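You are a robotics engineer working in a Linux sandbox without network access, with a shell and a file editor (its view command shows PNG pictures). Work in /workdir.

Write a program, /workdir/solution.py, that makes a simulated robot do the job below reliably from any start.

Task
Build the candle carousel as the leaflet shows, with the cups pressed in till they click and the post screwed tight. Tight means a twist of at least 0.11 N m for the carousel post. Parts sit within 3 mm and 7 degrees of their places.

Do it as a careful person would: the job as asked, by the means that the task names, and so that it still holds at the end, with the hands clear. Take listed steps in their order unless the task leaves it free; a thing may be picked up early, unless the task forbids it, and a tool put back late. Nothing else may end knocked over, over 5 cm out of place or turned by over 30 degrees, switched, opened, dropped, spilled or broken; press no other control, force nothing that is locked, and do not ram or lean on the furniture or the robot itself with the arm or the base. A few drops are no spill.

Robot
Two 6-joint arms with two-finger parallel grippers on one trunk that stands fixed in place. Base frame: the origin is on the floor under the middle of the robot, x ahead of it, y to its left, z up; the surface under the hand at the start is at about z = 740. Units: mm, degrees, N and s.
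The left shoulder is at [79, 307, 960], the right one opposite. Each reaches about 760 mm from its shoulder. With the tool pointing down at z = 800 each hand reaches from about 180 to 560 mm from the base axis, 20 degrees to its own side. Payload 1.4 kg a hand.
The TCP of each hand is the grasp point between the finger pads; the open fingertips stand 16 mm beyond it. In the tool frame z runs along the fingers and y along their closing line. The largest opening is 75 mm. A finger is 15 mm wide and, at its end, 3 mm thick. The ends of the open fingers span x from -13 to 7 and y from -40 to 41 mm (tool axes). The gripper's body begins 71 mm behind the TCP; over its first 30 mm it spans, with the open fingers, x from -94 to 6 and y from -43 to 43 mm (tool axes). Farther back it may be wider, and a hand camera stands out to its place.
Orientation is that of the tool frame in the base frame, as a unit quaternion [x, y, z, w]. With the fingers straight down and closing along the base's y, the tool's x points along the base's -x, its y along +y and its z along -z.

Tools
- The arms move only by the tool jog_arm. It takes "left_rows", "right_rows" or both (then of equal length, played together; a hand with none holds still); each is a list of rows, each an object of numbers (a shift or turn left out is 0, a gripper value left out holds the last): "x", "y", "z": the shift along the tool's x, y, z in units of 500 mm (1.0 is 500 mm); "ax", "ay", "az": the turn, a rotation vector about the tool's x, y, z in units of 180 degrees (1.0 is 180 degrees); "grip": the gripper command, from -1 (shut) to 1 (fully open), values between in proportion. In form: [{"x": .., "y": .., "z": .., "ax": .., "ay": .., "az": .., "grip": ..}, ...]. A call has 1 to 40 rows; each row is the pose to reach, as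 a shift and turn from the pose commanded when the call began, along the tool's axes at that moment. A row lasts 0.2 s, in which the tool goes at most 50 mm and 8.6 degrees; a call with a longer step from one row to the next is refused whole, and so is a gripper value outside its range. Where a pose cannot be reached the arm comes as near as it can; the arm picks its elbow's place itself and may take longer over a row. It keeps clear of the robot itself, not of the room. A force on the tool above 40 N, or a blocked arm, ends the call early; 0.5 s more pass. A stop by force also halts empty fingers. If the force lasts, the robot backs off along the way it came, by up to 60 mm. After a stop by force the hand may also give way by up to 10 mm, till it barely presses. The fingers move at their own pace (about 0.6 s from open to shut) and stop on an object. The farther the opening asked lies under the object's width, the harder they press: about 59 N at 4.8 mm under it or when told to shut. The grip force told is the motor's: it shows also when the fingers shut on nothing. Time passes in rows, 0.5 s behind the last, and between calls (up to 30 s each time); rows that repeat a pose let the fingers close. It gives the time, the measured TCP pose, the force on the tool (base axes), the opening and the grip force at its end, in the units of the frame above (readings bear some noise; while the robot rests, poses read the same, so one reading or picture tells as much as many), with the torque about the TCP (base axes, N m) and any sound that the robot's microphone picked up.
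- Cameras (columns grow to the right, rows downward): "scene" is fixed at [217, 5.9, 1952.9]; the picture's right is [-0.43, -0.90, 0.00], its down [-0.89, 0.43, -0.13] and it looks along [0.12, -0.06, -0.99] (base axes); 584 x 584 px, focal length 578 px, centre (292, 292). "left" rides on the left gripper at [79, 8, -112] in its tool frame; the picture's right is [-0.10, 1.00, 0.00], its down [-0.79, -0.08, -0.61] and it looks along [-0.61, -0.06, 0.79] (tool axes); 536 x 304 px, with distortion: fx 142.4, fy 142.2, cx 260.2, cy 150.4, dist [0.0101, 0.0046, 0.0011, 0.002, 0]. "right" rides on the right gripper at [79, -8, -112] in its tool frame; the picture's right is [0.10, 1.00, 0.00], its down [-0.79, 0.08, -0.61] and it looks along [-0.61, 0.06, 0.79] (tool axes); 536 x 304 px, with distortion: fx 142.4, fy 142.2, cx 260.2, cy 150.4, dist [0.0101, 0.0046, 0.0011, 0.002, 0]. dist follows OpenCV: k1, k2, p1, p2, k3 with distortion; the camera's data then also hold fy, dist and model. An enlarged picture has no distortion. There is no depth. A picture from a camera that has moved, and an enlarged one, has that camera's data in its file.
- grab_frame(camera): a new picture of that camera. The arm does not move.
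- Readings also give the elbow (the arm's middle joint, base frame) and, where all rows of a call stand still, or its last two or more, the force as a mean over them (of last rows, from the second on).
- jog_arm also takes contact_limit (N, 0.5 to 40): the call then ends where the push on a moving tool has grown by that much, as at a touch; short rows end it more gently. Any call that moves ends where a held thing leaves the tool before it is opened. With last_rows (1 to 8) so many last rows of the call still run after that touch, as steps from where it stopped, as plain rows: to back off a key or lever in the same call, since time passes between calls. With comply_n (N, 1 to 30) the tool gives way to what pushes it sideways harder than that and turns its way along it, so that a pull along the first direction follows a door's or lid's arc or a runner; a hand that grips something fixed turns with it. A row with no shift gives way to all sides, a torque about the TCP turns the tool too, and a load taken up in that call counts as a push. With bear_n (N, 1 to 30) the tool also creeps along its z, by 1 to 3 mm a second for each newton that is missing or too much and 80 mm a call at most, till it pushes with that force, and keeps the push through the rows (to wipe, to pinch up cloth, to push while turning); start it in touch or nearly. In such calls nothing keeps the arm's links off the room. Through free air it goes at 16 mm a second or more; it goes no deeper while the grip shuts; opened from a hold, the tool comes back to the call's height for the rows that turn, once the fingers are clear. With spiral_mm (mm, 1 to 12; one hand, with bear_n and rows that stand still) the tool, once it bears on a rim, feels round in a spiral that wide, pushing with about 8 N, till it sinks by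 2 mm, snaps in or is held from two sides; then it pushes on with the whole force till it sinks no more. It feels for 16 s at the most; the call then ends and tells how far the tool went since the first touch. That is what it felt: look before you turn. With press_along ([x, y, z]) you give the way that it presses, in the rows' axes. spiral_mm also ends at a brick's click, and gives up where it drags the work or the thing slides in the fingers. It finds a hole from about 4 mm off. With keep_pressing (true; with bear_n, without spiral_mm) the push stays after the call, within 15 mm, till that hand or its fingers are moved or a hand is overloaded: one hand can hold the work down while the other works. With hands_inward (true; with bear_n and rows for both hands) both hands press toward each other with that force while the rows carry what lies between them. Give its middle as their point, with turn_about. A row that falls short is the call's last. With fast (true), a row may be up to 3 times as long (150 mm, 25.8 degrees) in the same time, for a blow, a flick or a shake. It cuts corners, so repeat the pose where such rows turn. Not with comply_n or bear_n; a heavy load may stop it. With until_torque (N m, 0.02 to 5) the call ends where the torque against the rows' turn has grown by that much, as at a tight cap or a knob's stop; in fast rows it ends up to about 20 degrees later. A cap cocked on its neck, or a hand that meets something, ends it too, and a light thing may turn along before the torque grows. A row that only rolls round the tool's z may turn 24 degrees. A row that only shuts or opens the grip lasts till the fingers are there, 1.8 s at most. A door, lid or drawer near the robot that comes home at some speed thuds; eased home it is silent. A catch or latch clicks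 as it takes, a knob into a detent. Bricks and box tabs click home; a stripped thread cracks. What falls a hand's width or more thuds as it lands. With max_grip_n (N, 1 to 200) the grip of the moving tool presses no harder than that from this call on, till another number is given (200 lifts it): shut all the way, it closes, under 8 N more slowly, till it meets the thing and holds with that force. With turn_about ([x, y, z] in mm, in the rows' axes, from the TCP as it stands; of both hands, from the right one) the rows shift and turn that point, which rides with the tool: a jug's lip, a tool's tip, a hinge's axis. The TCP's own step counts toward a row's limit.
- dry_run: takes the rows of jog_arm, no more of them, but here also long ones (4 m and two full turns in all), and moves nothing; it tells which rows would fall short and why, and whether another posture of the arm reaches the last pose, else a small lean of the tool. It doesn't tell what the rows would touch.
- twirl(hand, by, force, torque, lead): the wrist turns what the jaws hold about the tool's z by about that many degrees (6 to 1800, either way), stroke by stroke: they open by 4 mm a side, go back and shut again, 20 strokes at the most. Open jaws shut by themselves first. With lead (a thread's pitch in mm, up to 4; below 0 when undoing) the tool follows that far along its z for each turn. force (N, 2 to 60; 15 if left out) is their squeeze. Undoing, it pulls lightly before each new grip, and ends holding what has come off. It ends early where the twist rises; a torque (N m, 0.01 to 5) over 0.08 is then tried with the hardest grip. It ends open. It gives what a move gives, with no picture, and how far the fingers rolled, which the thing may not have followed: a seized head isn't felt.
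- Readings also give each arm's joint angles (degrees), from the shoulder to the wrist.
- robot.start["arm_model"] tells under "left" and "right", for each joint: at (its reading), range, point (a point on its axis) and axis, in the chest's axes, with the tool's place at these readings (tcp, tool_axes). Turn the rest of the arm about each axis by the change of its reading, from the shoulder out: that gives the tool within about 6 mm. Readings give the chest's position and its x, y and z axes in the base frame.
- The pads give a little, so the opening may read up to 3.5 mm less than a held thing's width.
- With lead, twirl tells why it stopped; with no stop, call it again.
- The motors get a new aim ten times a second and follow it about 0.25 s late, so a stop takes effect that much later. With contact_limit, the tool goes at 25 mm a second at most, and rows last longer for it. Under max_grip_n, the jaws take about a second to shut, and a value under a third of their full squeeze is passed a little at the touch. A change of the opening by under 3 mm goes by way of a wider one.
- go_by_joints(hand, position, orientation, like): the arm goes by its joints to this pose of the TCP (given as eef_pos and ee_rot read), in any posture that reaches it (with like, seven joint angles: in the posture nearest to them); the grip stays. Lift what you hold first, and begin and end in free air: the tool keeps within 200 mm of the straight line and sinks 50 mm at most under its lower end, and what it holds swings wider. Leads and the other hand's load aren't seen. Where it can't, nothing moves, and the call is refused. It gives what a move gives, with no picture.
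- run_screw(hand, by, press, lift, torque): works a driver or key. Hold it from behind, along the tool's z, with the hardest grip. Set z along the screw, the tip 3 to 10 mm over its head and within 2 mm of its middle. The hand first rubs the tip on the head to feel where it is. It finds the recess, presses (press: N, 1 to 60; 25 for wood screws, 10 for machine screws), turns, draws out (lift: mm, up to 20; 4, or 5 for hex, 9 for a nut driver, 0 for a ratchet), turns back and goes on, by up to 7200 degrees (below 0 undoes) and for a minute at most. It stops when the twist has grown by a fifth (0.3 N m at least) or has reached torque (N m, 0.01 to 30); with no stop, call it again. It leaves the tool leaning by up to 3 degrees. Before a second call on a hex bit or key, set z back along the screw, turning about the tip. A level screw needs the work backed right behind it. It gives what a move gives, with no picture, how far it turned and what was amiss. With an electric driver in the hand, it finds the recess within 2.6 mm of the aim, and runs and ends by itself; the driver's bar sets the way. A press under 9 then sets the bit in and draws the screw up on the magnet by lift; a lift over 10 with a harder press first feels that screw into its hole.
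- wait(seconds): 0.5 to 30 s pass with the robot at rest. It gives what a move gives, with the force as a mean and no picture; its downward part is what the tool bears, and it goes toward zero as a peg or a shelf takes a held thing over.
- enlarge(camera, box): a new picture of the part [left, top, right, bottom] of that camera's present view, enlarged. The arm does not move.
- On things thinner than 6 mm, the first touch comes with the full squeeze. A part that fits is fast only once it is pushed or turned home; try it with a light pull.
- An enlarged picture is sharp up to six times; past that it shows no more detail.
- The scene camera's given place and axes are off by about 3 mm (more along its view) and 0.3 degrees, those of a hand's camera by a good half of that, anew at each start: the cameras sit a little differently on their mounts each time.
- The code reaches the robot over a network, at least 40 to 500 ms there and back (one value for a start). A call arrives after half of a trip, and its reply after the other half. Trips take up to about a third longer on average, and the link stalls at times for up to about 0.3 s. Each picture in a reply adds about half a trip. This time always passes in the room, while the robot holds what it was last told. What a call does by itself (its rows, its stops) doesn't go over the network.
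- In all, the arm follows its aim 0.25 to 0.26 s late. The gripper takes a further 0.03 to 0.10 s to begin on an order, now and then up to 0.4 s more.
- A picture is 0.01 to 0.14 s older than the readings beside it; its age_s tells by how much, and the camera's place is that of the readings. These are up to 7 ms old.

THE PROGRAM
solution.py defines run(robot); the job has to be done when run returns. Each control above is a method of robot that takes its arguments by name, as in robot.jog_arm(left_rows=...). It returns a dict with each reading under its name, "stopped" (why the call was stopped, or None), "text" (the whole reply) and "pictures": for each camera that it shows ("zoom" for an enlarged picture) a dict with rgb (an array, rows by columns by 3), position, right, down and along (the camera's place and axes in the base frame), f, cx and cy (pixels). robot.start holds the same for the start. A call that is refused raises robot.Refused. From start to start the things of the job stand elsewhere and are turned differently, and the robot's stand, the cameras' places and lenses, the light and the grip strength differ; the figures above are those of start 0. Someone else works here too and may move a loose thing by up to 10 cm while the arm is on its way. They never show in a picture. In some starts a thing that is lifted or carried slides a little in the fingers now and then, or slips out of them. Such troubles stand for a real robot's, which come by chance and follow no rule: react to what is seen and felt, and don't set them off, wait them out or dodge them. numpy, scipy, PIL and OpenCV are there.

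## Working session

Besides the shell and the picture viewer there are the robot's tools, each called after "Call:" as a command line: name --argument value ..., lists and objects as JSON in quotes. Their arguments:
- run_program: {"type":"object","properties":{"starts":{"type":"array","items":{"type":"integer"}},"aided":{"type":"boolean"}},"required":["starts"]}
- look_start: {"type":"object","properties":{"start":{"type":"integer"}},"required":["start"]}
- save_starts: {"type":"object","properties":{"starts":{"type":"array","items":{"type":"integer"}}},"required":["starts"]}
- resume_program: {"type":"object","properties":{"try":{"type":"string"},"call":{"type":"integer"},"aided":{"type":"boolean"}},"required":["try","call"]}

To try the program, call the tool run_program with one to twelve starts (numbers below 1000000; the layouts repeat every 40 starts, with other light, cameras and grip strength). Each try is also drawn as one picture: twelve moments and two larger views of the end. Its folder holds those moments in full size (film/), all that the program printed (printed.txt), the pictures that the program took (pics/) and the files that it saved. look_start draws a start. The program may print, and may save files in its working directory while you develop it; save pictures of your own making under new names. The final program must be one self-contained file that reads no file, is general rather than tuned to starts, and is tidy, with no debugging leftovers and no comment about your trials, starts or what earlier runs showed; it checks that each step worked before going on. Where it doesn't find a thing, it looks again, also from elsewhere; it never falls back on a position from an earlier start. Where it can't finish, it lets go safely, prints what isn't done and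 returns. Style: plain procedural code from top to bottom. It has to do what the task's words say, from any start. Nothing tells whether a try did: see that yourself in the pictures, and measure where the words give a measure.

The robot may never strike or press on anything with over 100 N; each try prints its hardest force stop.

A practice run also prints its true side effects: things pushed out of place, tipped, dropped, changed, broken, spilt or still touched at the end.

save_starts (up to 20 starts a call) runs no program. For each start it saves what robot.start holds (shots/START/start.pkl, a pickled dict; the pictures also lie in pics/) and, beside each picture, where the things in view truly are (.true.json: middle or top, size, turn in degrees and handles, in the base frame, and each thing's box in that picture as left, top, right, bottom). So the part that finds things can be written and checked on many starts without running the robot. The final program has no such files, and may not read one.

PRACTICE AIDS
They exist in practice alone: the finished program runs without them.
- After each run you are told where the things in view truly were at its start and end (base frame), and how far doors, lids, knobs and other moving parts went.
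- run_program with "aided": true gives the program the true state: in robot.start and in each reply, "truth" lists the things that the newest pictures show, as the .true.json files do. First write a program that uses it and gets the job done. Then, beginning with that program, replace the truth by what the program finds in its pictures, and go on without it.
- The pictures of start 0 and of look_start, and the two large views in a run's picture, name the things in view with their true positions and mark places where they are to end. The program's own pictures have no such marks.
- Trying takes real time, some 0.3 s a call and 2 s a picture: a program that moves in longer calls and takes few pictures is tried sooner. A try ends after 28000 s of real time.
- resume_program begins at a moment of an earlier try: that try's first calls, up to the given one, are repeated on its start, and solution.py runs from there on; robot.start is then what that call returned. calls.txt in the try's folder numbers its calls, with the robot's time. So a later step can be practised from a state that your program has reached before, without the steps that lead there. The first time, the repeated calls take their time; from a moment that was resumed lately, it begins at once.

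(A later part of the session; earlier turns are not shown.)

```bash
cd /workdir && cat src/6_plan.py
```

```text
# ---------------------------------------------------------------- choosing grasps

PAD = np.array([(-6, 0, 16), (4.7, 0, 16), (6.3, 0, 14), (6.3, 0, -12), (-29, 0, -12), (-8, 0, 14)])
FINGER_ROOM = 12.0      # how much wider than the part the fingers open
NUDGE = 45.0            # how far a part that cannot be taken is swept
HARD = 90.0             # the cost above which a part is hard to take
REGRASP = 25.0          # the cost of putting a part down to take it another way


def pinches(kind, frame, width, floor, depth=9.5, leans=np.arange(-50, 111, 10)):
    """Grasps (tool pose, width) that close along a frame's y and lean from its -z, the fingertips above a floor."""
    tools = pointing(0, leans.astype(float)) @ shift(1, 0, -depth)
    tools = frame @ shift(z=np.maximum(0, floor - put(tools, PAD)[..., 2].min(1))) @ tools
    balls = np.vstack([finger_balls(width + 2), finger_balls(width + FINGER_ROOM), BODY_BALLS,
                       CAMERA_BALLS + [0, 0, 0, 18]])
    gaps = model_gaps(centres_of(tools, balls), balls[:, 3], [(MODELS[kind], np.eye(4))])
    return [(tool, width) for tool in tools[gaps > 0.3]]


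def rod_pinches(kind, heights, width):
    """From the top end, and across the rod so shallowly that it can be taken lying."""
    grasps = pinches(kind, shift(z=heights[0]), width, -20)
    for height in heights:
        for pitch, leans in ((90, np.arange(0, 61, 15)), (-90, np.arange(-60, 1, 15))):
            grasps += pinches(kind, shift(z=height) @ turn(Y, pitch), width, 1.8 - width / 2, leans=leans)
    return grasps


def vane_pinches():
    """Across the block's ends at the two corners that the blade leaves free, across its sides, and from top to peg."""
    grasps = []
    for flip in turn(Z, np.array([0.0, 180])):
        for corner in (shift(0, -2.5, 15) @ turn(X, 35), shift(0, 2.5, 7) @ turn(X, 215)):
            grasps += pinches("vane", corner @ turn(Z, 90) @ flip, 16, -2.3, 11, np.arange(-50, 86, 7.5))
        grasps += pinches("vane", shift(-1, 0, 10) @ flip, 12, -7, leans=np.arange(-30, 61, 15))
        for rest, _ in RESTING["vane"][:2]:
            middle = put(rest, [(0, 0, 3)])[0]
            grasps += pinches("vane", inv(rest) @ shift(*middle[:2], TABLE + 5) @ flip, 31, -3.5, 12, np.arange(-10, 51, 15))
    return grasps


RIM = shift(38, 0, -8.5) @ turn(Y, 90) @ turn(Z, np.array([90.0, -90]))      # where a hub on its back is taken
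GRASPS = {
    "base": pinches("base", shift(z=8), 7.4, -5.5, leans=np.arange(-30, 51, 10)),
    "post": rod_pinches("post", (146, 90, 35), 20),
    "cup": pinches("cup", shift(z=8), 20.8, -6.5) + pinches("cup", shift(z=12), 20.8, -6.5, leans=np.arange(42, 58, 3))
    + pinches("cup", shift(z=-10) @ turn(X, 180), 15.8, -3.5, 12),
    "candle": rod_pinches("candle", [48], 12.5),
    "hub": pinches("hub", shift(z=15), 22, -12) + pinches("hub", shift(z=22), 22, -6.5, leans=np.arange(-20, 41, 10))
    + [grasp for frame in RIM for grasp in pinches("hub", frame, 17, -6, leans=np.arange(-30, 46, 15))],
    "vane": vane_pinches(),
}
# How high above its goal the hand waits and looks.
HOVER = {"base": 40, "post": 62, "cup": 35, "candle": 45, "hub": 55, "vane": 35}
# The parts in the leaflet's order: how many, what they go on, their seats there, how deep they go in,
# how hard they are pressed, and how near the seat they must then be.
PARTS = {
    "post": dict(count=1, support="base", seats=[shift(z=4.5)], depth=8, push=3, within=2.5),
    "cup": dict(count=4, support="base", seats=CUP_HOLES @ shift(z=6), depth=6, push=14, within=0),
    "candle": dict(count=4, support="cup", seats=[shift(z=2)], depth=14, push=4, within=5),
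    "hub": dict(count=1, support="post", seats=[shift(z=181)], depth=30, push=5, within=5),
    "vane": dict(count=6, support="hub", seats=SOCKETS, depth=12, push=4, within=3),
}
# The ways in which parts are put on the table, and ways from which they topple into the first of these when let go.
PUT_DOWN = {"post": [resting(0), resting(11.5, 90)], "cup": [rest for rest, _ in RESTING["cup"]],
            "candle": [resting(0), resting(6.5, 90)], "hub": [resting(17)],
            "vane": [RESTING["vane"][0][0], RESTING["vane"][2][0]]}
TOPPLING = {"hub": [resting(41.3, 40)], "vane": [resting(12, 0, -25), resting(16.1, -8, -125), resting(17.1, -8, -131)]}


def lack(value, wanted):
    return np.maximum(wanted - value, 0)


def rate(hand, tools, width, hover, around):
    """The cost of coming down to each of these tool poses; it rises steeply near the limits of what can be done."""
    cost = np.full(len(tools), np.inf)
    balls = hand_balls(hand, width + FINGER_ROOM)
    height = np.min(tools[:, 2, :3] @ balls[:, :3].T - balls[:, 3], 1) + tools[:, 2, 3] - TABLE
    downward = np.flatnonzero((tools[:, Z, Z] < 0.05) & (abs(tools[:, Z, Y]) < 0.85) & (height > -1.5))
    for some in np.array_split(downward, 1 + len(downward) // 1000):
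        joints = joints_for(hand, np.array([raised(tools[some], share * hover) for share in (0, 0.45, 1)]))
        room = joint_room(hand, joints).min(0)
        some, joints, room = some[room > 1], joints[:, room > 1], room[room > 1]
        if len(some):
            gap, height = gaps_at(hand, joints.reshape(-1, 6), balls, around, far=8).reshape(3, -1, 2).min(0).T
            sight = tools[some, :3, :3] @ (state[hand]["mount"][:3, 3] - [0, 0, 10])
            slant = np.degrees(np.arccos(sight[:, 2] / norm(sight, axis=1)))
            comfort = (lack(room, 14) ** 2 / 4 + 3 * lack(gap, 8) + lack(40, slant) ** 2 / 40 + 80 * tools[some, Z, Y] ** 2
                       + (180 - tilt_of(tools[some])) ** 2 / 150 + abs(joints[0, :, 4:] - [90, 0]).sum(1) / 30)
            risk = 20 * (lack(room, 5) + lack(gap, 0.8) + lack(height, -0.3))
            camera = put(raised(tools[some], hover), [state[hand]["mount"][:3, 3]])[:, 0]
            risk += 60 * behind(SHELF["planes"][0], camera, put(tools[some], [(0, 0, 10)])[:, 0], 0.0)
            risk += sum(40 * (norm(joints - posture, axis=2).min(0) < 10) for posture in state[hand]["barred"])
            cost[some] = np.where(np.minimum(gap, height) > -1.5, comfort + risk, np.inf)
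    return cost


def rate_grasps(hand, kind, grasps, poses, around):
    """For each pose of a part and each grasp, the least cost and its tool pose; round parts may be taken from any side."""
    frames, widths = map(np.array, zip(*grasps))
    spins = turn(Z, np.arange(0.0, 1 if kind == "vane" else 360, 15))
    tools = (np.array(poses)[:, None] @ spins)[:, None] @ frames[:, None]
    cost = np.empty(tools.shape[:3])
    for width in set(widths):
        alike = tools[:, widths == width]
        cost[:, widths == width] = rate(hand, alike.reshape(-1, 4, 4), width, HOVER[kind], around).reshape(alike.shape[:3])
    return cost.min(2), np.take_along_axis(tools, cost.argmin(2)[..., None, None, None], 2)[:, :, 0]


def done_of(kind):
    return [thing for thing in all_of(kind) if thing["done"]]


def free_seats(kind):
    """The supports and seat numbers that wait for a part of this kind; vanes go in clockwise, to leave room for the hand."""
    def taken(support, number):
        return any(part["on"] is support and part["seat"] == number for part in done_of(kind))

    seats = [(support, number) for support in done_of(PARTS[kind]["support"]) for number in range(len(PARTS[kind]["seats"]))
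             if not taken(support, number)]
    return [(hub, number) for hub, number in seats if kind == "vane" and taken(hub, (number + 1) % 6)] or seats


def seat_pose(kind, support, number):
    return support["pose"] @ PARTS[kind]["seats"][number]


def rate_seats(hand, part, grasps):
    """To press hard, the soft arm is sent well below the seat, where it must still keep clear of the shelf."""
    kind = part["kind"]
    around = others(part) + [dict(kind="shelf", pose=shift(-5, 0, 40))] * (kind == "cup")
    return rate_grasps(hand, kind, grasps, [seat_pose(kind, *seat) for seat in free_seats(kind)], around)


def rate_finishes(part):
    """For each hand and grasp, the least cost of seating the part, and the turn of the hub that this takes."""
    turns = np.arange(-180.0, 180, 15) if part["kind"] == "vane" and state["hub turns"] < 4 else np.zeros(1)
    support = all_of(PARTS[part["kind"]]["support"])[0]
    pose, costs = support["pose"], []
    for degrees in turns:
        relocate(support, pose @ turn(Z, degrees))
        costs.append([rate_seats(hand, part, GRASPS[part["kind"]])[0].min(0) for hand in HANDS])
    relocate(support, pose)
    costs = np.array(costs) + np.where(turns == 0, 0, 8 + abs(turns) / 30)[:, None, None]
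    return costs.min(0), turns[costs.argmin(0)]


def table_spots(thing, margin):
    """Places this far within the table's edges, and how much room each has all round once the thing is away."""
    spots = np.column_stack(grid(np.arange(220.0, 600, 20), np.arange(-500.0, 501, 20), [TABLE + 10]))
    low, high = state["table seen"]
    spots = spots[np.all((spots[:, :2] > low + margin) & (spots[:, :2] < high - margin), 1)]
    shelf = SHELF, shift(z=TABLE - SHELF["corners"][:, 2].min())
    return spots, model_gaps(spots[..., None], np.zeros(1), placed(apart_from(thing)) + [shelf], 150)


def stretch(hand, points, easy):
    """A rough cost of working at each of these points; up to the easy distance from the shoulder it is nothing."""
    distance = norm((points - arm_root(hand)[:3, 3])[..., :2], axis=-1)
    return (lack(easy, distance) ** 2 + lack(distance, 300) ** 2) / 400


def crowding(spots, point):
    """A rough cost of having the carousel and a loose part this close together."""
    return lack(norm((spots - point)[:, :2], axis=1), 190) ** 2 / 100


def part_gaps(part, poses):
    balls = part_balls(part["kind"], np.eye(4))
    return model_gaps(centres_of(poses, balls), balls[:, 3], placed(others(part)))


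def table_poses(part):
    """Poses for putting a part down at roomy spots handy for one arm or both; also each one's way of lying and gap."""
    kind, model = part["kind"], MODELS[part["kind"]]
    spots, room = table_spots(part, model["radius"] + 20)
    left, right = (stretch(hand, spots, 330) for hand in HANDS)
    common = (norm(spots - middle_of(part), axis=1) / 100 + crowding(spots, all_of("base")[0]["pose"][:3, 3])
              + 3 * lack(room, min(model["radius"], 60) + 30))
    chosen, poses, ways = [], [], []
    for cost in [left, right, left + right] * 2:
        chosen.append(spots[np.argmin(cost + common + 1000 * sum(norm(spots - spot, axis=1) < 100 for spot in chosen))])
    for way, rest in enumerate(PUT_DOWN[kind] + TOPPLING.get(kind, [])):
        upright = kind != "vane" and abs(rest[2, 2]) > 0.99
        for pose in turn(Z, np.arange(0.0, 1 if upright else 360, 20 if kind == "vane" else 45)) @ rest:
            poses += [shift(*(spot - put(pose, [model["middle"]])[0])[:2]) @ pose for spot in chosen]
            ways += [way] * len(chosen)
    return np.array(poses), np.array(ways), part_gaps(part, np.array(poses))


def rate_detours(part, finishes):
    """The cost of going on from each grasp by way of the table, the table poses, and the cost from each of these."""
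    poses, ways, gaps = table_poses(part)
    reach, _ = rate_picks(part, poses)
    detours, toppling = finishes, ways >= len(PUT_DOWN[part["kind"]])
    for _ in range(4):
        onward = (reach + np.minimum(finishes, detours)[:, None]).min((0, 2))
        onward[toppling] = np.resize(onward[ways == 0], toppling.sum()) + 10
        onward[gaps < 8] = np.inf
        detours = REGRASP + (reach + onward[:, None]).min(1)
    return detours, poses[gaps >= 8], onward[gaps >= 8]


def grounded(part):
    """A part's pose, with the small error in height taken out if it lies on the table."""
    gap = corners_of(part)[:, 2].min() - TABLE
    return shift(z=-gap if gap < 4 else 0) @ part["pose"]


def rate_picks(part, poses):
    """For each hand, pose of the part and grasp, the cost of taking it, and the tool pose."""
    kind = part["kind"]
    return map(np.array, zip(*(rate_grasps(hand, kind, GRASPS[kind], poses, others(part)) for hand in HANDS)))


def pick_cost(part, around):
    """The least cost of taking a part as it lies among these things."""
    return min(rate_grasps(hand, part["kind"], GRASPS[part["kind"]], [grounded(part)], around)[0].min() for hand in HANDS)


def hemmed_in():
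    """A vane that could hardly be taken any more once the carousel stands finished, if there is one."""
    finished = dict(kind="carousel", pose=all_of("base")[0]["pose"])
    near = [vane for vane in all_of("vane") if vane["moves"] + vane["failures"] < 2
            and norm((middle_of(vane) - finished["pose"][:3, 3])[:2]) < 300]
    return next((vane for vane in near if pick_cost(vane, others(vane) + [finished]) > HARD), None)


def in_the_way(part):
    """A loose part that is better moved before this one is taken, if there is one."""
    cost = pick_cost(part, others(part))
    near = [thing for thing in others(part) if thing["kind"] in PARTS and not thing["done"]
            and thing["moves"] + thing["failures"] < 2 and norm(middle_of(thing) - middle_of(part)) < 250]
    least = pick_cost(part, others(part, *near)) if cost > HARD else cost
    if not least < cost - 30:
        return None
    for thing in list(near):
        rest = [other for other in near if other is not thing]
        near = rest if pick_cost(part, others(part, *rest)) < least + 10 else near
    return min(near, key=lambda thing: pick_cost(thing, others(thing)))


def plan_pick(part):
    """The hand, grasp and width to take a part with, and how far to turn the hub before that."""
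    grasps, pose = GRASPS[part["kind"]], grounded(part)
    picks, tools = rate_picks(part, [pose])
    picks = picks[:, 0] + dice.uniform(0, min(4 * part["failures"] + part["moves"] ** 2, 20), picks[:, 0].shape)
    finishes, turns = rate_finishes(part) if part["kind"] == state["step"] else np.zeros((2, *picks.shape))
    onward = finishes
    if np.min(picks + finishes) > picks.min() + REGRASP + 15:
        onward = np.minimum(finishes, rate_detours(part, finishes)[0])
    if not np.isfinite(picks + onward).any():
        raise Trouble(f"no way was found to take the {part['kind']} to its place")
    side, k = np.unravel_index(np.argmin(picks + onward), picks.shape)
    degrees = turns[side, k] if onward[side, k] == finishes[side, k] else 0
    log('plan', part["kind"], HANDS[side], k, 'pick %.0f onward %.0f finish %.0f best pick %.0f best finish %.0f' % (picks[side, k], onward[side, k], finishes[side, k], picks.min(), finishes.min()), 'turn', degrees, 'tilts', round(180 - tilt_of(tools[side, 0, k])), round(180 - tilt_of(grasps[k][0])))  # DEV
    return HANDS[side], inv(pose) @ tools[side, 0, k], grasps[k][1], degrees


def plan_nudge(part):
    """Hand, first and last tool pose and likely outcome of sweeping one end of a part along the table; None if needless."""
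    as_it_lies = pick_cost(part, others(part))
    if part["on"] or corners_of(part)[:, 2].min() > TABLE + 6 or as_it_lies < HARD + 40 * part["moves"]:
        return None
    middle, sizes, angle = cv2.minAreaRect(corners_of(part)[:, :2].astype(np.float32))
    half = abs(sizes[0] - sizes[1]) / 2 + 1
    end, way = grid((0, 180), np.arange(0.0, 360, 30))
    ends = shift(*middle, TABLE + 3) @ turn(Z, angle + 90 * (sizes[1] > sizes[0]) + end) @ shift(half)
    swing = np.degrees(np.arctan2(NUDGE * np.sin(np.radians(way)), 2 * half))
    outcomes = ends @ turn(Z, way) @ shift(NUDGE) @ turn(Z, swing - way) @ inv(ends) @ grounded(part)
    picks = np.minimum(next(rate_picks(part, outcomes)).min((0, 2)), 200)
    remote = np.min([stretch(hand, outcomes[:, :3, 3], 330) for hand in HANDS], 0) + 3 * lack(outcomes[:, X, 3], 260)
    afterwards = picks + remote / 3 + 10 * lack(part_gaps(part, outcomes), 8)
    k, back, azimuth, lean = grid(np.arange(len(way)), np.arange(12, 70, 8), np.arange(-120, 121, 20), np.arange(-45, 46, 15))
    sweeps = (ends @ turn(Z, way))[k] @ shift(np.linspace(-back, NUDGE - 15, 3))
    tools = shift(*np.moveaxis(sweeps[..., :3, 3], -1, 0)) @ pointing(azimuth, lean) @ shift(z=-15)
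    tools[..., Z, 3] += 0.1 * abs(lean)
    stages = list(zip(tools, (things, others(part), others(part))))
    costs = np.array([np.mean([rate(hand, stage, -FINGER_ROOM, 35, around) for stage, around in stages], 0) for hand in HANDS])
    total = costs + back + (afterwards + dice.uniform(0, 10 * part["moves"], len(way)))[k]
    side, best = np.unravel_index(total.argmin(), total.shape)
    if not costs[side, best] + picks[k[best]] < as_it_lies:
        return None
    log('nudge', part["kind"], middle_of(part), HANDS[side], 'cost %.0f' % costs[side, best], 'pick then %.0f' % picks[k[best]], end[k[best]], way[k[best]], back[best], lean[best])  # DEV
    return HANDS[side], tools[0, best], tools[-1, best], outcomes[k[best]]


def plan_put_down(hand, poses, onward):
    """The cost and pose of the best of the table poses for the part in the hand; it may be let go a little above."""
    arm = state[hand]
    lifts = np.array([0.0, 2, 4, 7, 11])
    costs, tools = rate_grasps(hand, arm["load"]["kind"], [(inv(arm["in hand"]), arm["width"])],
                               (shift(z=lifts)[:, None] @ poses).reshape(-1, 4, 4), others(arm["load"]))
    costs = costs[:, 0] + (np.minimum(onward, 1000) + lifts[:, None] ** 2).ravel()
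    return costs.min(), tools[costs.argmin(), 0] @ arm["in hand"]


def plan_set_aside(hand):
    """A pose on the table for the part in the hand, if possible lying the usual way."""
    poses, ways, gaps = table_poses(state[hand]["load"])
    cost, pose = plan_put_down(hand, poses, 50 * lack(gaps, 8) + 30 * (ways > 0))
    if not np.isfinite(cost):
        raise Trouble(f"no way was found to put the {state[hand]['load']['kind']} anywhere")
    return pose


def plan_delivery(hand):
    """Where to take the part in the hand: its pose there, and the seat, or None if it must go by way of the table."""
    arm = state[hand]
    part = arm["load"]
    if part["kind"] != state["step"] or not free_seats(part["kind"]):
        return plan_set_aside(hand), None
    costs, tools = rate_seats(hand, part, [(inv(arm["in hand"]), arm["width"])])
    costs = costs[:, 0] + dice.uniform(0, min(4 * part["failures"], 20), len(costs)) + 40 * arm["misses"]
    best = costs.argmin()
    log('seat costs', costs.round())  # DEV
    if costs[best] > 70:
        cost, pose = plan_put_down(hand, *rate_detours(part, rate_finishes(part)[0])[1:])
        log('table cost', cost.round(), pose[:3, 3], yaw_of(pose).round(), tilt_of(pose).round())  # DEV
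        if cost + REGRASP + 15 < costs[best]:
            return pose, None
    if not np.isfinite(costs[best]):
        return plan_set_aside(hand), None
    return tools[best, 0] @ arm["in hand"], free_seats(part["kind"])[best]


def plan_stroke(thing, degrees):
    """The hand and the row of grasps round a thing's axis that turn it by this much, or as far as is comfortable."""
    kind = thing["kind"]
    spins = turn(Z, np.arange(0.0, 360, 5) * np.sign(degrees))
    options = [(hand, grasp, width) for hand in HANDS for grasp, width in GRASPS[kind] if tilt_of(grasp) > 125]
    costs = np.array([rate(hand, thing["pose"] @ spins @ grasp, width, HOVER[kind], others(thing))
                      for hand, grasp, width in options])
    choices = []
    for steps in range(min(3, round(abs(degrees) / 5)), round(abs(degrees) / 5) + 1):
        worst = np.max([np.roll(costs, -k, 1) for k in range(steps + 1)], 0)
        choices.append((worst.min() + 12 * abs(degrees) / 5 / steps, steps, *np.unravel_index(worst.argmin(), worst.shape)))
    cost, steps, option, first = min(choices)
    if not np.isfinite(cost):
        raise Trouble(f"the {kind} cannot be turned where it stands")
    hand, grasp, width = options[option]
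    return hand, np.roll(spins, -first, 0)[:steps + 1] @ grasp, width


def plan_carry(base):
    """Hand, grasp, width, hover and goal for taking the carousel to where the arms work better; None if it stands well."""
    spots, room = table_spots(base, 110)
    spots = np.vstack([base["pose"][:3, 3], spots[room >= 110]])
    costs = []
    for kind in PARTS:
        costs += [np.min([stretch(hand, spots, 390) + stretch(hand, middle_of(part), 500) for hand in HANDS], 0)
                  for part in all_of(kind) if not part["done"]]
    costs = np.mean(costs, 0) + norm((spots - spots[0])[:, :2], axis=1) / 100
    for part in things:
        if part["kind"] == "vane" or part["kind"] in PARTS and not part["on"] and middle_of(part)[X] < 230:
            costs += crowding(spots, np.maximum(middle_of(part), [250, -np.inf, 0])) / 2
    kind = "post" if done_of("post") else "base"
    for k in np.argsort(costs)[:10]:
        if costs[k] < costs[0] - 5:
            goal = shift(*(spots[k] - spots[0])[:2]) @ base["pose"]
            around = others(*done_of("post"))
            rated = [rate_grasps(hand, kind, GRASPS[kind], [base["pose"]], around) for hand in HANDS]
            ends = [rate_grasps(hand, kind, GRASPS[kind], [goal], apart_from(base)) for hand in HANDS]
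            total = np.array([start[0][0] + end[0][0] for start, end in zip(rated, ends)])
            if total.min() < 80:
                side, g = np.unravel_index(total.argmin(), total.shape)
                grasp = inv(base["pose"]) @ rated[side][1][0, g]
                return HANDS[side], grasp, GRASPS[kind][g][1], HOVER[kind], ends[side][1][0, g] @ inv(grasp)
    return None
```

```bash
cd /workdir && cat src/7_hands.py
```

```text
# ---------------------------------------------------------------- watching the work

def find(thing, picture, reach=5.0, turns=()):
    """The pose and quality with which a thing shows in a picture, near where it is expected or turned by these angles."""
    pose = thing["pose"]
    level = thing["kind"] not in ("vane", "candle") and tilt_of(pose) < 4 and (thing["done"] or not thing["on"])
    prior = shift(*pose[:3, 3]) @ turn(Z, yaw_of(pose)) if level else pose
    spread = (4, 4, 1, 0.15, 0.15, 2) if level else (4, 4, 1, 1.5, 1.5, 2)
    guesses = [prior] + [prior @ turn(Z, degrees) for degrees in turns]
    for radius in np.arange(6.5, reach, 6.5):
        guesses += list(shift(*ring(radius, count=int(radius)).T) @ prior)
    return max((fit(MODELS[thing["kind"]], guess, picture, spread, 5, others(thing)) for guess in guesses),
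               key=lambda result: result[1])


def measure(thing, picture, reach=5.0, turns=()):
    """Correct a thing's pose by a picture, and with it that of the carousel if it is built in; tells whether it shows."""
    pose, quality = find(thing, picture, reach, turns)
    shows = quality > GOOD_FIT - 0.06 * (thing["kind"] == "hub")
    if shows:
        if thing["done"]:
            relocate(root_of(thing), shift(*(pose - thing["pose"])[:3, 3]) @ root_of(thing)["pose"])
        relocate(thing, pose)
    return shows


def sight(hand, thing, reach=5.0, turns=()):
    if state[hand]["load"]:
        relocate(state[hand]["load"], load_pose(hand))
    if not any(measure(thing, snap(hand, corners_of(thing), far + 3), far, turns) for far in (reach, 2 * reach)):
        thing["unsure"] = True
        raise Trouble(f"the {thing['kind']} is not where it was seen")


def load_pose(hand):
    return tool_of(hand) @ state[hand]["in hand"]


def holds(hand):
    return -4.5 < opening_of(hand) - state[hand]["width"] < 2


def sight_load(hand):
    """Find how the part sits between the fingers, where it may have slid or turned; tells whether it shows."""
    arm = state[hand]
    part = arm["load"]
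    if not holds(hand):
        raise Trouble(f"the {part['kind']} has slipped from the fingers")
    relocate(part, load_pose(hand))
    picture = snap(hand, corners_of(part), 12)
    pads = picture["tool"] @ shift(z=10)
    results = []
    for slides, pitches in (((0, -5, 5), (0, -10, 10)), ((-9, -3, 3, 9), np.arange(-60, 61, 15))):
        for x, z, pitch in zip(*grid(slides, slides, pitches)):
            guess = pads @ shift(x, 0, z) @ turn(Y, pitch) @ shift(z=-10) @ arm["in hand"]
            pose, quality = fit(MODELS[part["kind"]], guess, picture, (2, 0.6, 2, 1, 3, 1.5), 3, with_riders(part)[1:], pads)
            results.append((quality - 0.03 * bool(results), pose))
        quality, pose = max(results, key=lambda result: result[0])
        if quality > 0.7:
            break
    if quality > GOOD_FIT:
        arm["in hand"] = inv(picture["tool"]) @ pose
        relocate(part, pose)
    arm["misses"] += quality <= GOOD_FIT
    return quality > GOOD_FIT


def view(thing, distance, again=False):
    """Bring a free hand's camera over a thing; again means from elsewhere than the last times, or with the other hand.

    From straight above, a fallen cup would look the same both ways up, and an upright candle much like an empty hole.
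    """
    slant = {"cup": 42 * ("cup" in state["fallen"]), "candle": 25 * (tilt_of(thing["pose"]) < 30)}.get(thing["kind"], 0)
    earlier = thing["views"] = thing["views"][-3:] if again else []
    options = []
    for hand in HANDS:
        postures = [joints for side, joints in earlier if side == hand]
        cost, joints = viewpoint(hand, middle_of(thing), distance, postures, slant, thing)
        cost += stretch(hand, middle_of(thing), 330) / 4 + 10 * len(postures) + 1000 * bool(state[hand]["load"])
        options.append((cost, hand, joints))
    _, hand, joints = min(options, key=lambda option: option[0])
    earlier.append((hand, go_to(hand, joints)))
    return hand


def match_riders(thing, picture):
    """Turn the base or the hub to where it fits a picture best with what it carries; tells whether it shows."""
    rotor = [rider for hub in all_of("hub") if hub is not thing for rider in with_riders(hub)]
    group = [member for member in with_riders(thing) if not any(member is one for one in rotor)]
    solids = [solid for member in group for solid in moved(MODELS[member["kind"]]["solids"], inv(thing["pose"]) @ member["pose"])]
    model, turns = make_model(solids, MODELS[thing["kind"]]["holes"], 3.0), np.arange(0.0, 360, 10)
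    fits = [fit(model, thing["pose"] @ turn(Z, degrees), picture, (4, 4, 2, 0.5, 0.5, 5), 6, others(*group))
            for degrees in turns]
    pose, quality = fits[np.argmax([quality for _, quality in fits] + 0.03 * np.cos(np.radians(turns)))]
    log('riders', thing["kind"], 'q %.2f' % quality, 'turn %.0f' % yaw_of(inv(thing["pose"]) @ pose))  # DEV
    if quality > GOOD_FIT:
        relocate(thing, thing["pose"] @ turn(Z, yaw_of(inv(thing["pose"]) @ pose)))
    return quality > GOOD_FIT


def look_for(thing, reach, again=False):
    """Look at a thing from close by, and search for it this far round where it is thought to be."""
    kind, before = thing["kind"], thing["pose"]
    picture = snap(view(thing, 130 + MODELS[kind]["radius"] + 1.3 * reach, again), corners_of(thing), reach)
    if thing["on"]:
        return (kind != "hub" or match_riders(thing, picture)) and measure(thing, picture, 10)
    yaws = np.array(RESTING[kind][0][1], float)
    ways = [(shift(*-before[:2, 3]) @ before, yaws - yaws[len(yaws) // 2])]
    ways += resting_ways(kind, picture, middle_of(thing), apart_from(thing), reach) if len(with_riders(thing)) == 1 else []
    pose, quality = recognise(kind, picture, middle_of(thing), apart_from(thing), reach, ways)
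    laden = kind == "base" and len(done_of("cup")) > 0
    if quality > CLUES[kind][4] - 0.25 * laden:
        relocate(thing, shift(*pose[:3, 3]) @ turn(Z, yaw_of(pose)) if kind == "base" else pose)
        if not laden or match_riders(thing, picture):
            return True
        relocate(thing, before)
    return False


def search(thing):
    """Look for a loose thing that is not where it was seen: round about, then all over the table."""
    kind, riders = thing["kind"], with_riders(thing)
    if look_for(thing, 130) and look_for(thing, 20):
        return True
    state["fallen"].add(kind)
    if look_for(thing, 130, True) and look_for(thing, 20):
        return True
    pictures = table_pictures(0)
    things[:] = others(*riders)
    try:
        found = find_all({kind: len(all_of(kind)) + 1}, pictures)
        pose = things.pop()["pose"] if found else thing["pose"]
    finally:
        things.extend(riders)
    relocate(thing, pose)
    return found and (look_for(thing, 20) or look_for(thing, 20, True))


def on_table(part):
    """A part's pose if it had fallen straight down."""
    return shift(z=TABLE - corners_of(part)[:, 2].min()) @ part["pose"]


def come_loose(part):
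    """Note that a part is out of its place with all that sat on it, and may lie any way round."""
    for rider in with_riders(part):
        rider.update(on=None, seat=None, done=False, fast=False, unsure=True)
        state["fallen"].add(rider["kind"])


def strayed(part):
    """Whether a part that does not show in its place is found elsewhere; if so, it is noted there."""
    state["fallen"].add(part["kind"])
    double = add_thing(part["kind"], on_table(part))
    try:
        found = search(double)
    finally:
        things[:] = others(double)
    if found:
        come_loose(part)
        part["pose"] = double["pose"]
    return found


def measure_neighbours(part):
    """From where a part was last looked at, measure the things so close to it that they bear on how it can be taken."""
    hand, balls = part["views"][-1][0], part_balls(part["kind"], part["pose"])
    for thing in others(part, *all_of("leaflet")):
        if not thing["on"] and model_gaps(balls.T[None, :3], balls[:, 3], placed([thing]), 35)[0] < 35:
            measure(thing, snap(hand, corners_of(thing), 18), 15)


def inspect(thing):
    """Find a thing's pose anew, searching for it if it has gone."""
    if not look_for(thing, 20):
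        if thing["on"]:
            root = root_of(thing)
            if not look_for(root, 20):
                look_for(root, 130, True)
            if not (look_for(thing, 20, True) or look_for(thing, 20, True)):
                strayed(thing)
        elif not (look_for(thing, 20, True) or search(thing)):
            raise Trouble(f"a {thing['kind']} was not found")
    if thing["kind"] in PARTS and not thing["on"]:
        measure_neighbours(thing)
    thing["unsure"] = False


def check_seat(hand, part):
    """Look whether a part sits in its seat, from where the hand is or else from other places; if not, it is to do again."""
    kind, seen_amiss = part["kind"], 0
    mark = part if kind == "hub" else part["on"]
    for attempt in range(4):
        if attempt:
            hand = view(part, 190, attempt > 1)
        if measure(mark, snap(hand, corners_of(mark), 13), 10):
            if mark is part:
                return
            goal = seat_pose(kind, part["on"], part["seat"])
            relocate(part, goal @ turn(Z, yaw_of(inv(goal) @ part["pose"])) if kind != "vane" else goal @ DROOP)
            pose, quality = find(part, snap(hand, corners_of(part)), 8)
            error = inv(goal) @ pose
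            log('sits', kind, 'q %.2f' % quality, error[:3, 3], 'tilt %.1f' % tilt_of(error))  # DEV
            sits = norm(error[:2, 3]) < 5 and abs(error[2, 3]) < PARTS[kind]["within"] and tilt_of(error) < 10
            if quality > GOOD_FIT and sits:
                return
            seen_amiss += quality > 0.8
    if seen_amiss > 1:
        come_loose(part)
    elif not strayed(part):
        return
    raise Trouble(f"a {kind} does not sit well")


# ---------------------------------------------------------------- taking and placing

def approach(hand, part, grasp, width, hover):
    """Bring the open fingers round a part, correcting by the camera on the way down."""
    set_fingers(hand, width + FINGER_ROOM)
    go_to(hand, joints_for(hand, raised(part["pose"] @ grasp, hover)))
    state[hand].update(width=width, hover=hover, top=tool_of(hand)[2, 3])
    sight(hand, part, 10)
    settle(hand, raised(part["pose"] @ grasp, hover - 4), 3, 25)
    settle(hand, raised(part["pose"] @ grasp, 14), 3)
    sight(hand, part)
    settle(hand, part["pose"] @ grasp, 1.0)


def rise(hand):
    """Go back up to the height from which the hand came down, or as far as the arm reaches."""
    top, state[hand]["top"] = state[hand]["top"], None
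    if top is not None:
        path = line_to(hand, raised(tool_of(hand), max(0.0, top - tool_of(hand)[2, 3])))
        drive(hand, path[joint_room(hand, path) > 0], 12.0)


def clasp(hand, part):
    set_fingers(hand, 0)
    if not holds(hand):
        raise Trouble(f"the fingers missed the {part['kind']}")


def unclasp(hand):
    relax(hand)
    state[hand]["load"] = None
    set_fingers(hand, state[hand]["width"] + FINGER_ROOM)


def comes_along(hand, rack, slot, lift):
    """Whether the camera shows a rack hanging by a slot that has been lifted this far, rather than lying where it was."""
    picture = snap(hand, put(rack["pose"], slab((slot - 70, slot + 70), (-20, 20), (0, 45))))
    far_end = -np.copysign(RACK_END, slot)
    hanging = rack["pose"] @ shift(far_end) @ turn(Y, np.degrees(lift / (far_end - slot))) @ shift(-far_end)
    fits = [fit(MODELS[rack["kind"]], guess, picture, (2, 2, 1, 1, 0.5, 1), 4, others(rack)) for guess in (rack["pose"], hanging)]
    log('rack lies %.2f hangs %.2f' % (fits[0][1], fits[1][1]));overlay(picture, [(MODELS[rack["kind"]], max(fits, key=lambda f: f[1])[0])], f"{picture['id']:04d}_0_rack {fits[0][1]:.2f} {fits[1][1]:.2f}")  # DEV
    return fits[1][1] > max(fits[0][1], 0.3)


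def draw_out(hand, vane, rack, pitches=(0, -2, 2, -4, 4)):
    """Draw a vane from its slot. It leans there as far as it can; pulled like that, it would jam and lift the rack."""
    measure(rack, snap(hand, corners_of(rack), 18), 15)
    grasp, peg = inv(vane["pose"]) @ tool_of(hand), put(vane["pose"], [(0, 0, -6)])[0]
    upright, slot = shift(*peg) @ turn(Z, yaw_of(vane["pose"])), put(inv(rack["pose"]), [peg])[0, X]
    for pitch in pitches:
        start = upright @ turn(Y, pitch) @ shift(z=6) @ grasp
        move(hand, start, 3.0)
        move(hand, shift(z=20) @ start, 4.0)
        vane["pose"] = tool_of(hand) @ inv(grasp)
        if not comes_along(hand, rack, slot, 18):
            return
        move(hand, start, 4.0)
    vane.update(pose=tool_of(hand) @ inv(grasp), unsure=True)
    raise Trouble("a vane sticks in its rack")


def pick(hand, part, grasp, width, hover):
    approach(hand, part, grasp, width, hover)
    clasp(hand, part)
    for rack in all_of("vane rack") if part["kind"] == "vane" and tilt_of(part["pose"]) < 12 else ():
        if np.all(abs(put(inv(rack["pose"]), [part["pose"][:3, 3]])[0] - [0, 0, 26]) < [RACK_END, 20, 8]):
            draw_out(hand, part, rack)
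    part.update(on=None, seat=None)
    state[hand].update({"load": part, "in hand": inv(grasp), "misses": 0})
    state["hub turns"] = 0
    rise(hand)
    sight_load(hand)


def bring_over(hand, goal):
    arm = state[hand]
    go_to(hand, joints_for(hand, raised(goal @ inv(arm["in hand"]), arm["hover"])))
    arm["top"] = tool_of(hand)[2, 3]


def set_down(hand, goal):
    """Put the part in the hand on the table, by feel if it does not show."""
    arm = state[hand]
    part = arm["load"]
    bring_over(hand, goal)
    sight_load(hand)
    settle(hand, raised(goal @ inv(arm["in hand"]), 8), 2.5, 12 + 5 * arm["misses"])
    move(hand, goal @ inv(arm["in hand"]), 3.0, 1.5)
    relocate(part, shift(*(load_pose(hand) - goal)[:2, 3]) @ goal)
    part["moves"] += 1
    unclasp(hand)
    rise(hand)


def nudge(part, hand, start, end, outcome):
    """With shut fingers, sweep a part that cannot be taken as it lies a little way along the table."""
    part["moves"] += 1
    set_fingers(hand, 0, 10)
    go_to(hand, joints_for(hand, raised(start, 35)))
    planned = middle_of(part)
    measure(part, snap(hand, corners_of(part), 13), 10)
    error = shift(*middle_of(part) - planned)
    state[hand].update(width=0.0, top=tool_of(hand)[2, 3])
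    part["unsure"] = True
    settle(hand, error @ start, 2.0)
    move(hand, error @ end, 6.0)
    move(hand, error @ shift(*(start - end)[:3, 3] / 5) @ end)
    relocate(part, outcome)
    rise(hand)


def peek(hand, post):
    """The hub in the hand hides the post, so swing the arm aside for a look, ending with its play on the way back."""
    arm = state[hand]
    move(hand, shift(z=arm["top"] - tool_of(hand)[2, 3]) @ tool_of(hand))
    joints = joints_of(hand)
    swings = np.outer([-1, 1], np.eye(6)[0]) * np.degrees(80 / norm((post["pose"] - arm_root(hand))[:2, 3]))
    swings = np.vstack([swings, joints_for(hand, shift(*ring(80, count=12).T) @ tool_of(hand)) - joints])
    swings = swings[joint_room(hand, joints + 1.3 * swings) > 0]
    gaps = gaps_at(hand, joints + 1.3 * swings, carried_by(hand), others(arm["load"]))[:, 0]
    ahead, beside, _ = put(inv(tool_at(hand, joints + swings)), [middle_of(post)])[:, 0].T
    hidden = lack(np.maximum(ahead, abs(beside)), 70) - ahead / 20
    swing = swings[np.argmin(hidden + 20 * lack(gaps, 15) + norm(swings[:, 1:], axis=1) / 3)]
    drive(hand, [joints + 1.3 * swing, joints + swing], 20.0)
    try:
        sight(hand, post["on"], 10)
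        sight(hand, post)
    finally:
        drive(hand, [joints], 20.0)


def line_up(hand, support, seat, height, within, reach=5.0):
    """Hold the part this high above its seat, correcting by what the camera shows of its support."""
    for attempt in range(4):
        if support["kind"] != "post":
            sight(hand, support, reach)
        elif not attempt:
            peek(hand, support)
        goal = support["pose"] @ shift(z=height) @ seat
        error = as_step(inv(goal) @ load_pose(hand))
        if norm(error[:2]) < within and abs(error[2]) < 3 and norm(error[3:]) < 2:
            return
        move(hand, goal @ inv(state[hand]["in hand"]))


def height_over(hand, support, seat, force):
    """How far the pressed part is above its seat; for the post, which must not be let go too early, the camera tells."""
    pose, quality = find(support, snap(hand, corners_of(support))) if support["kind"] == "base" else (None, 0)
    log('height by readings %.1f' % ((load_pose(hand) - support["pose"] @ seat)[2, 3] + ARM_FLEX * force))  # DEV
    if quality > GOOD_FIT:
        return (load_pose(hand) - pose @ seat)[2, 3]
    return (load_pose(hand) - support["pose"] @ seat)[2, 3] + ARM_FLEX * force


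def push_home(hand, part, support, seat):
    """Lower the part into its seat and press it; tells whether it went in, as a cup shows by its click.

    The soft arm gives way sideways when it is sent deeper than it can go, so it is aimed anew at the height reached.
    """
    kind, clicks = part["kind"], state["clicks"]
    goal = support["pose"] @ seat @ inv(state[hand]["in hand"])
    move(hand, goal, 3.0, 0.0)
    for force in PARTS[kind]["push"] * np.array([1, 1.4, 1.8]):
        gap = (tool_of(hand) - goal)[2, 3]
        if gap > 2.5:
            move(hand, shift(z=gap - 1) @ goal, 3.0, 0.0)
        drive(hand, [], 3.0, force)
        part["fast"] = kind == "cup" and state["clicks"] > clicks
        height = np.nan if kind == "cup" else height_over(hand, support, seat, force)
        log('pushed', kind, force, 'gap %.1f height %.1f' % (gap, height), 'clicks', state["clicks"] - clicks, state["reading"][hand + "_contact_force"])  # DEV
        if part["fast"] or -8 < height < PARTS[kind]["within"]:
            return True
    return False


def insert(hand, goal, support, number):
    """Put the part in the hand into a seat; if it catches on the rim, lift it and try again a little aside."""
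    arm = state[hand]
    part = arm["load"]
    kind, seat = part["kind"], inv(support["pose"]) @ goal
    low = PARTS[kind]["depth"] + 7
    bring_over(hand, goal)
    sight_load(hand)
    line_up(hand, support, seat, arm["hover"] - 4, 2.5, 10)
    for aside in shift(*np.vstack([np.zeros((2, 3)), ring(2.0, count=4)]).T):
        move(hand, support["pose"] @ shift(z=low) @ seat @ inv(arm["in hand"]))
        if not sight_load(hand):
            raise Trouble(f"the {kind} does not show between the fingers")
        line_up(hand, support, aside @ seat, low, 0.8)
        if push_home(hand, part, support, aside @ seat):
            unclasp(hand)
            relocate(part, support["pose"] @ seat)
            part.update(on=support, seat=number, done=kind != "post")
            rise(hand)
            return
        relax(hand)
    arm["misses"] += 1
    support["unsure"] = True
    raise Trouble(f"the {kind} does not go into its seat")


def stroke(hand, thing, grasps, force, **options):
    """Take hold of a thing, turn it along a row of grasps and let go.

    Tells whether the twist rose and stopped the turn, and how far the hand hung back as it set off, before that is felt.
    """
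    clasp(hand, thing)
    tools = thing["pose"] @ grasps
    path = reachable(hand, joints_for(hand, shift(*(tool_of(hand) - tools[0])[:3, 3]) @ tools))
    drive(hand, path[1:3], 4.0, force)
    lag = as_step(tool_of(hand) @ inv(tool_at(hand, path[:3][-1])))[5]
    stopped = follow(hand, path[3:], 4.0, force, **options)
    unclasp(hand)
    if stopped and "torque" not in stopped:
        raise Trouble(f"the {hand} arm was stopped: {stopped}")
    return bool(stopped), lag


def screw(post):
    """Turn the post home stroke by stroke, pressing so that the base stays put, till the twist rises twice running."""
    base = post["on"]
    hand, grasps, width = plan_stroke(post, -200)
    log('strokes', hand, len(grasps), tilt_of(grasps[0]))  # DEV
    approach(hand, post, grasps[0], width, HOVER["post"])
    tight = 0
    for _ in range(3 + 450 // len(grasps)):
        yaw = yaw_of(base["pose"])
        stopped, lag = stroke(hand, post, grasps, 14.0, until_torque=0.18)
        sight(hand, base, 8, np.arange(-45.0, 45, 7.5))
        slip = wrap(yaw_of(base["pose"]) - yaw)
        tight = tight + 1 if stopped or abs(slip) > 10 else tight + 0.5 if lag > 1.8 else 0
        post["pose"] = post["pose"] @ turn(Z, -slip)
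        sight(hand, post)
        height = (post["pose"] - base["pose"])[2, 3]
        log('stroke', 'stopped' * bool(stopped), 'lag %.1f slip %.1f' % (lag, slip), 'height %.1f' % height)  # DEV
        if tight >= 2 and height < 2:
            post.update(pose=base["pose"].copy(), done=True, fast=True)
            rise(hand)
            return
        path = reachable(hand, joints_for(hand, post["pose"] @ grasps))
        drive(hand, path[np.argmin(norm(path - joints_of(hand), axis=1))::-1], 20.0)
        sight(hand, post)
        settle(hand, post["pose"] @ grasps[0], 1.5)
    raise Trouble("the post does not get tight")


def turn_hub(hub, degrees):
    state["hub turns"] += 1
    hand, grasps, width = plan_stroke(hub, degrees)
    approach(hand, hub, grasps[0], width, HOVER["hub"])
    hub["unsure"] = True
    stroke(hand, hub, grasps, 0.0)
    relocate(hub, hub["pose"] @ grasps[-1] @ inv(grasps[0]))
    hub["unsure"] = False
    rise(hand)
    sight(hand, hub, 5, (-8, 8))
```

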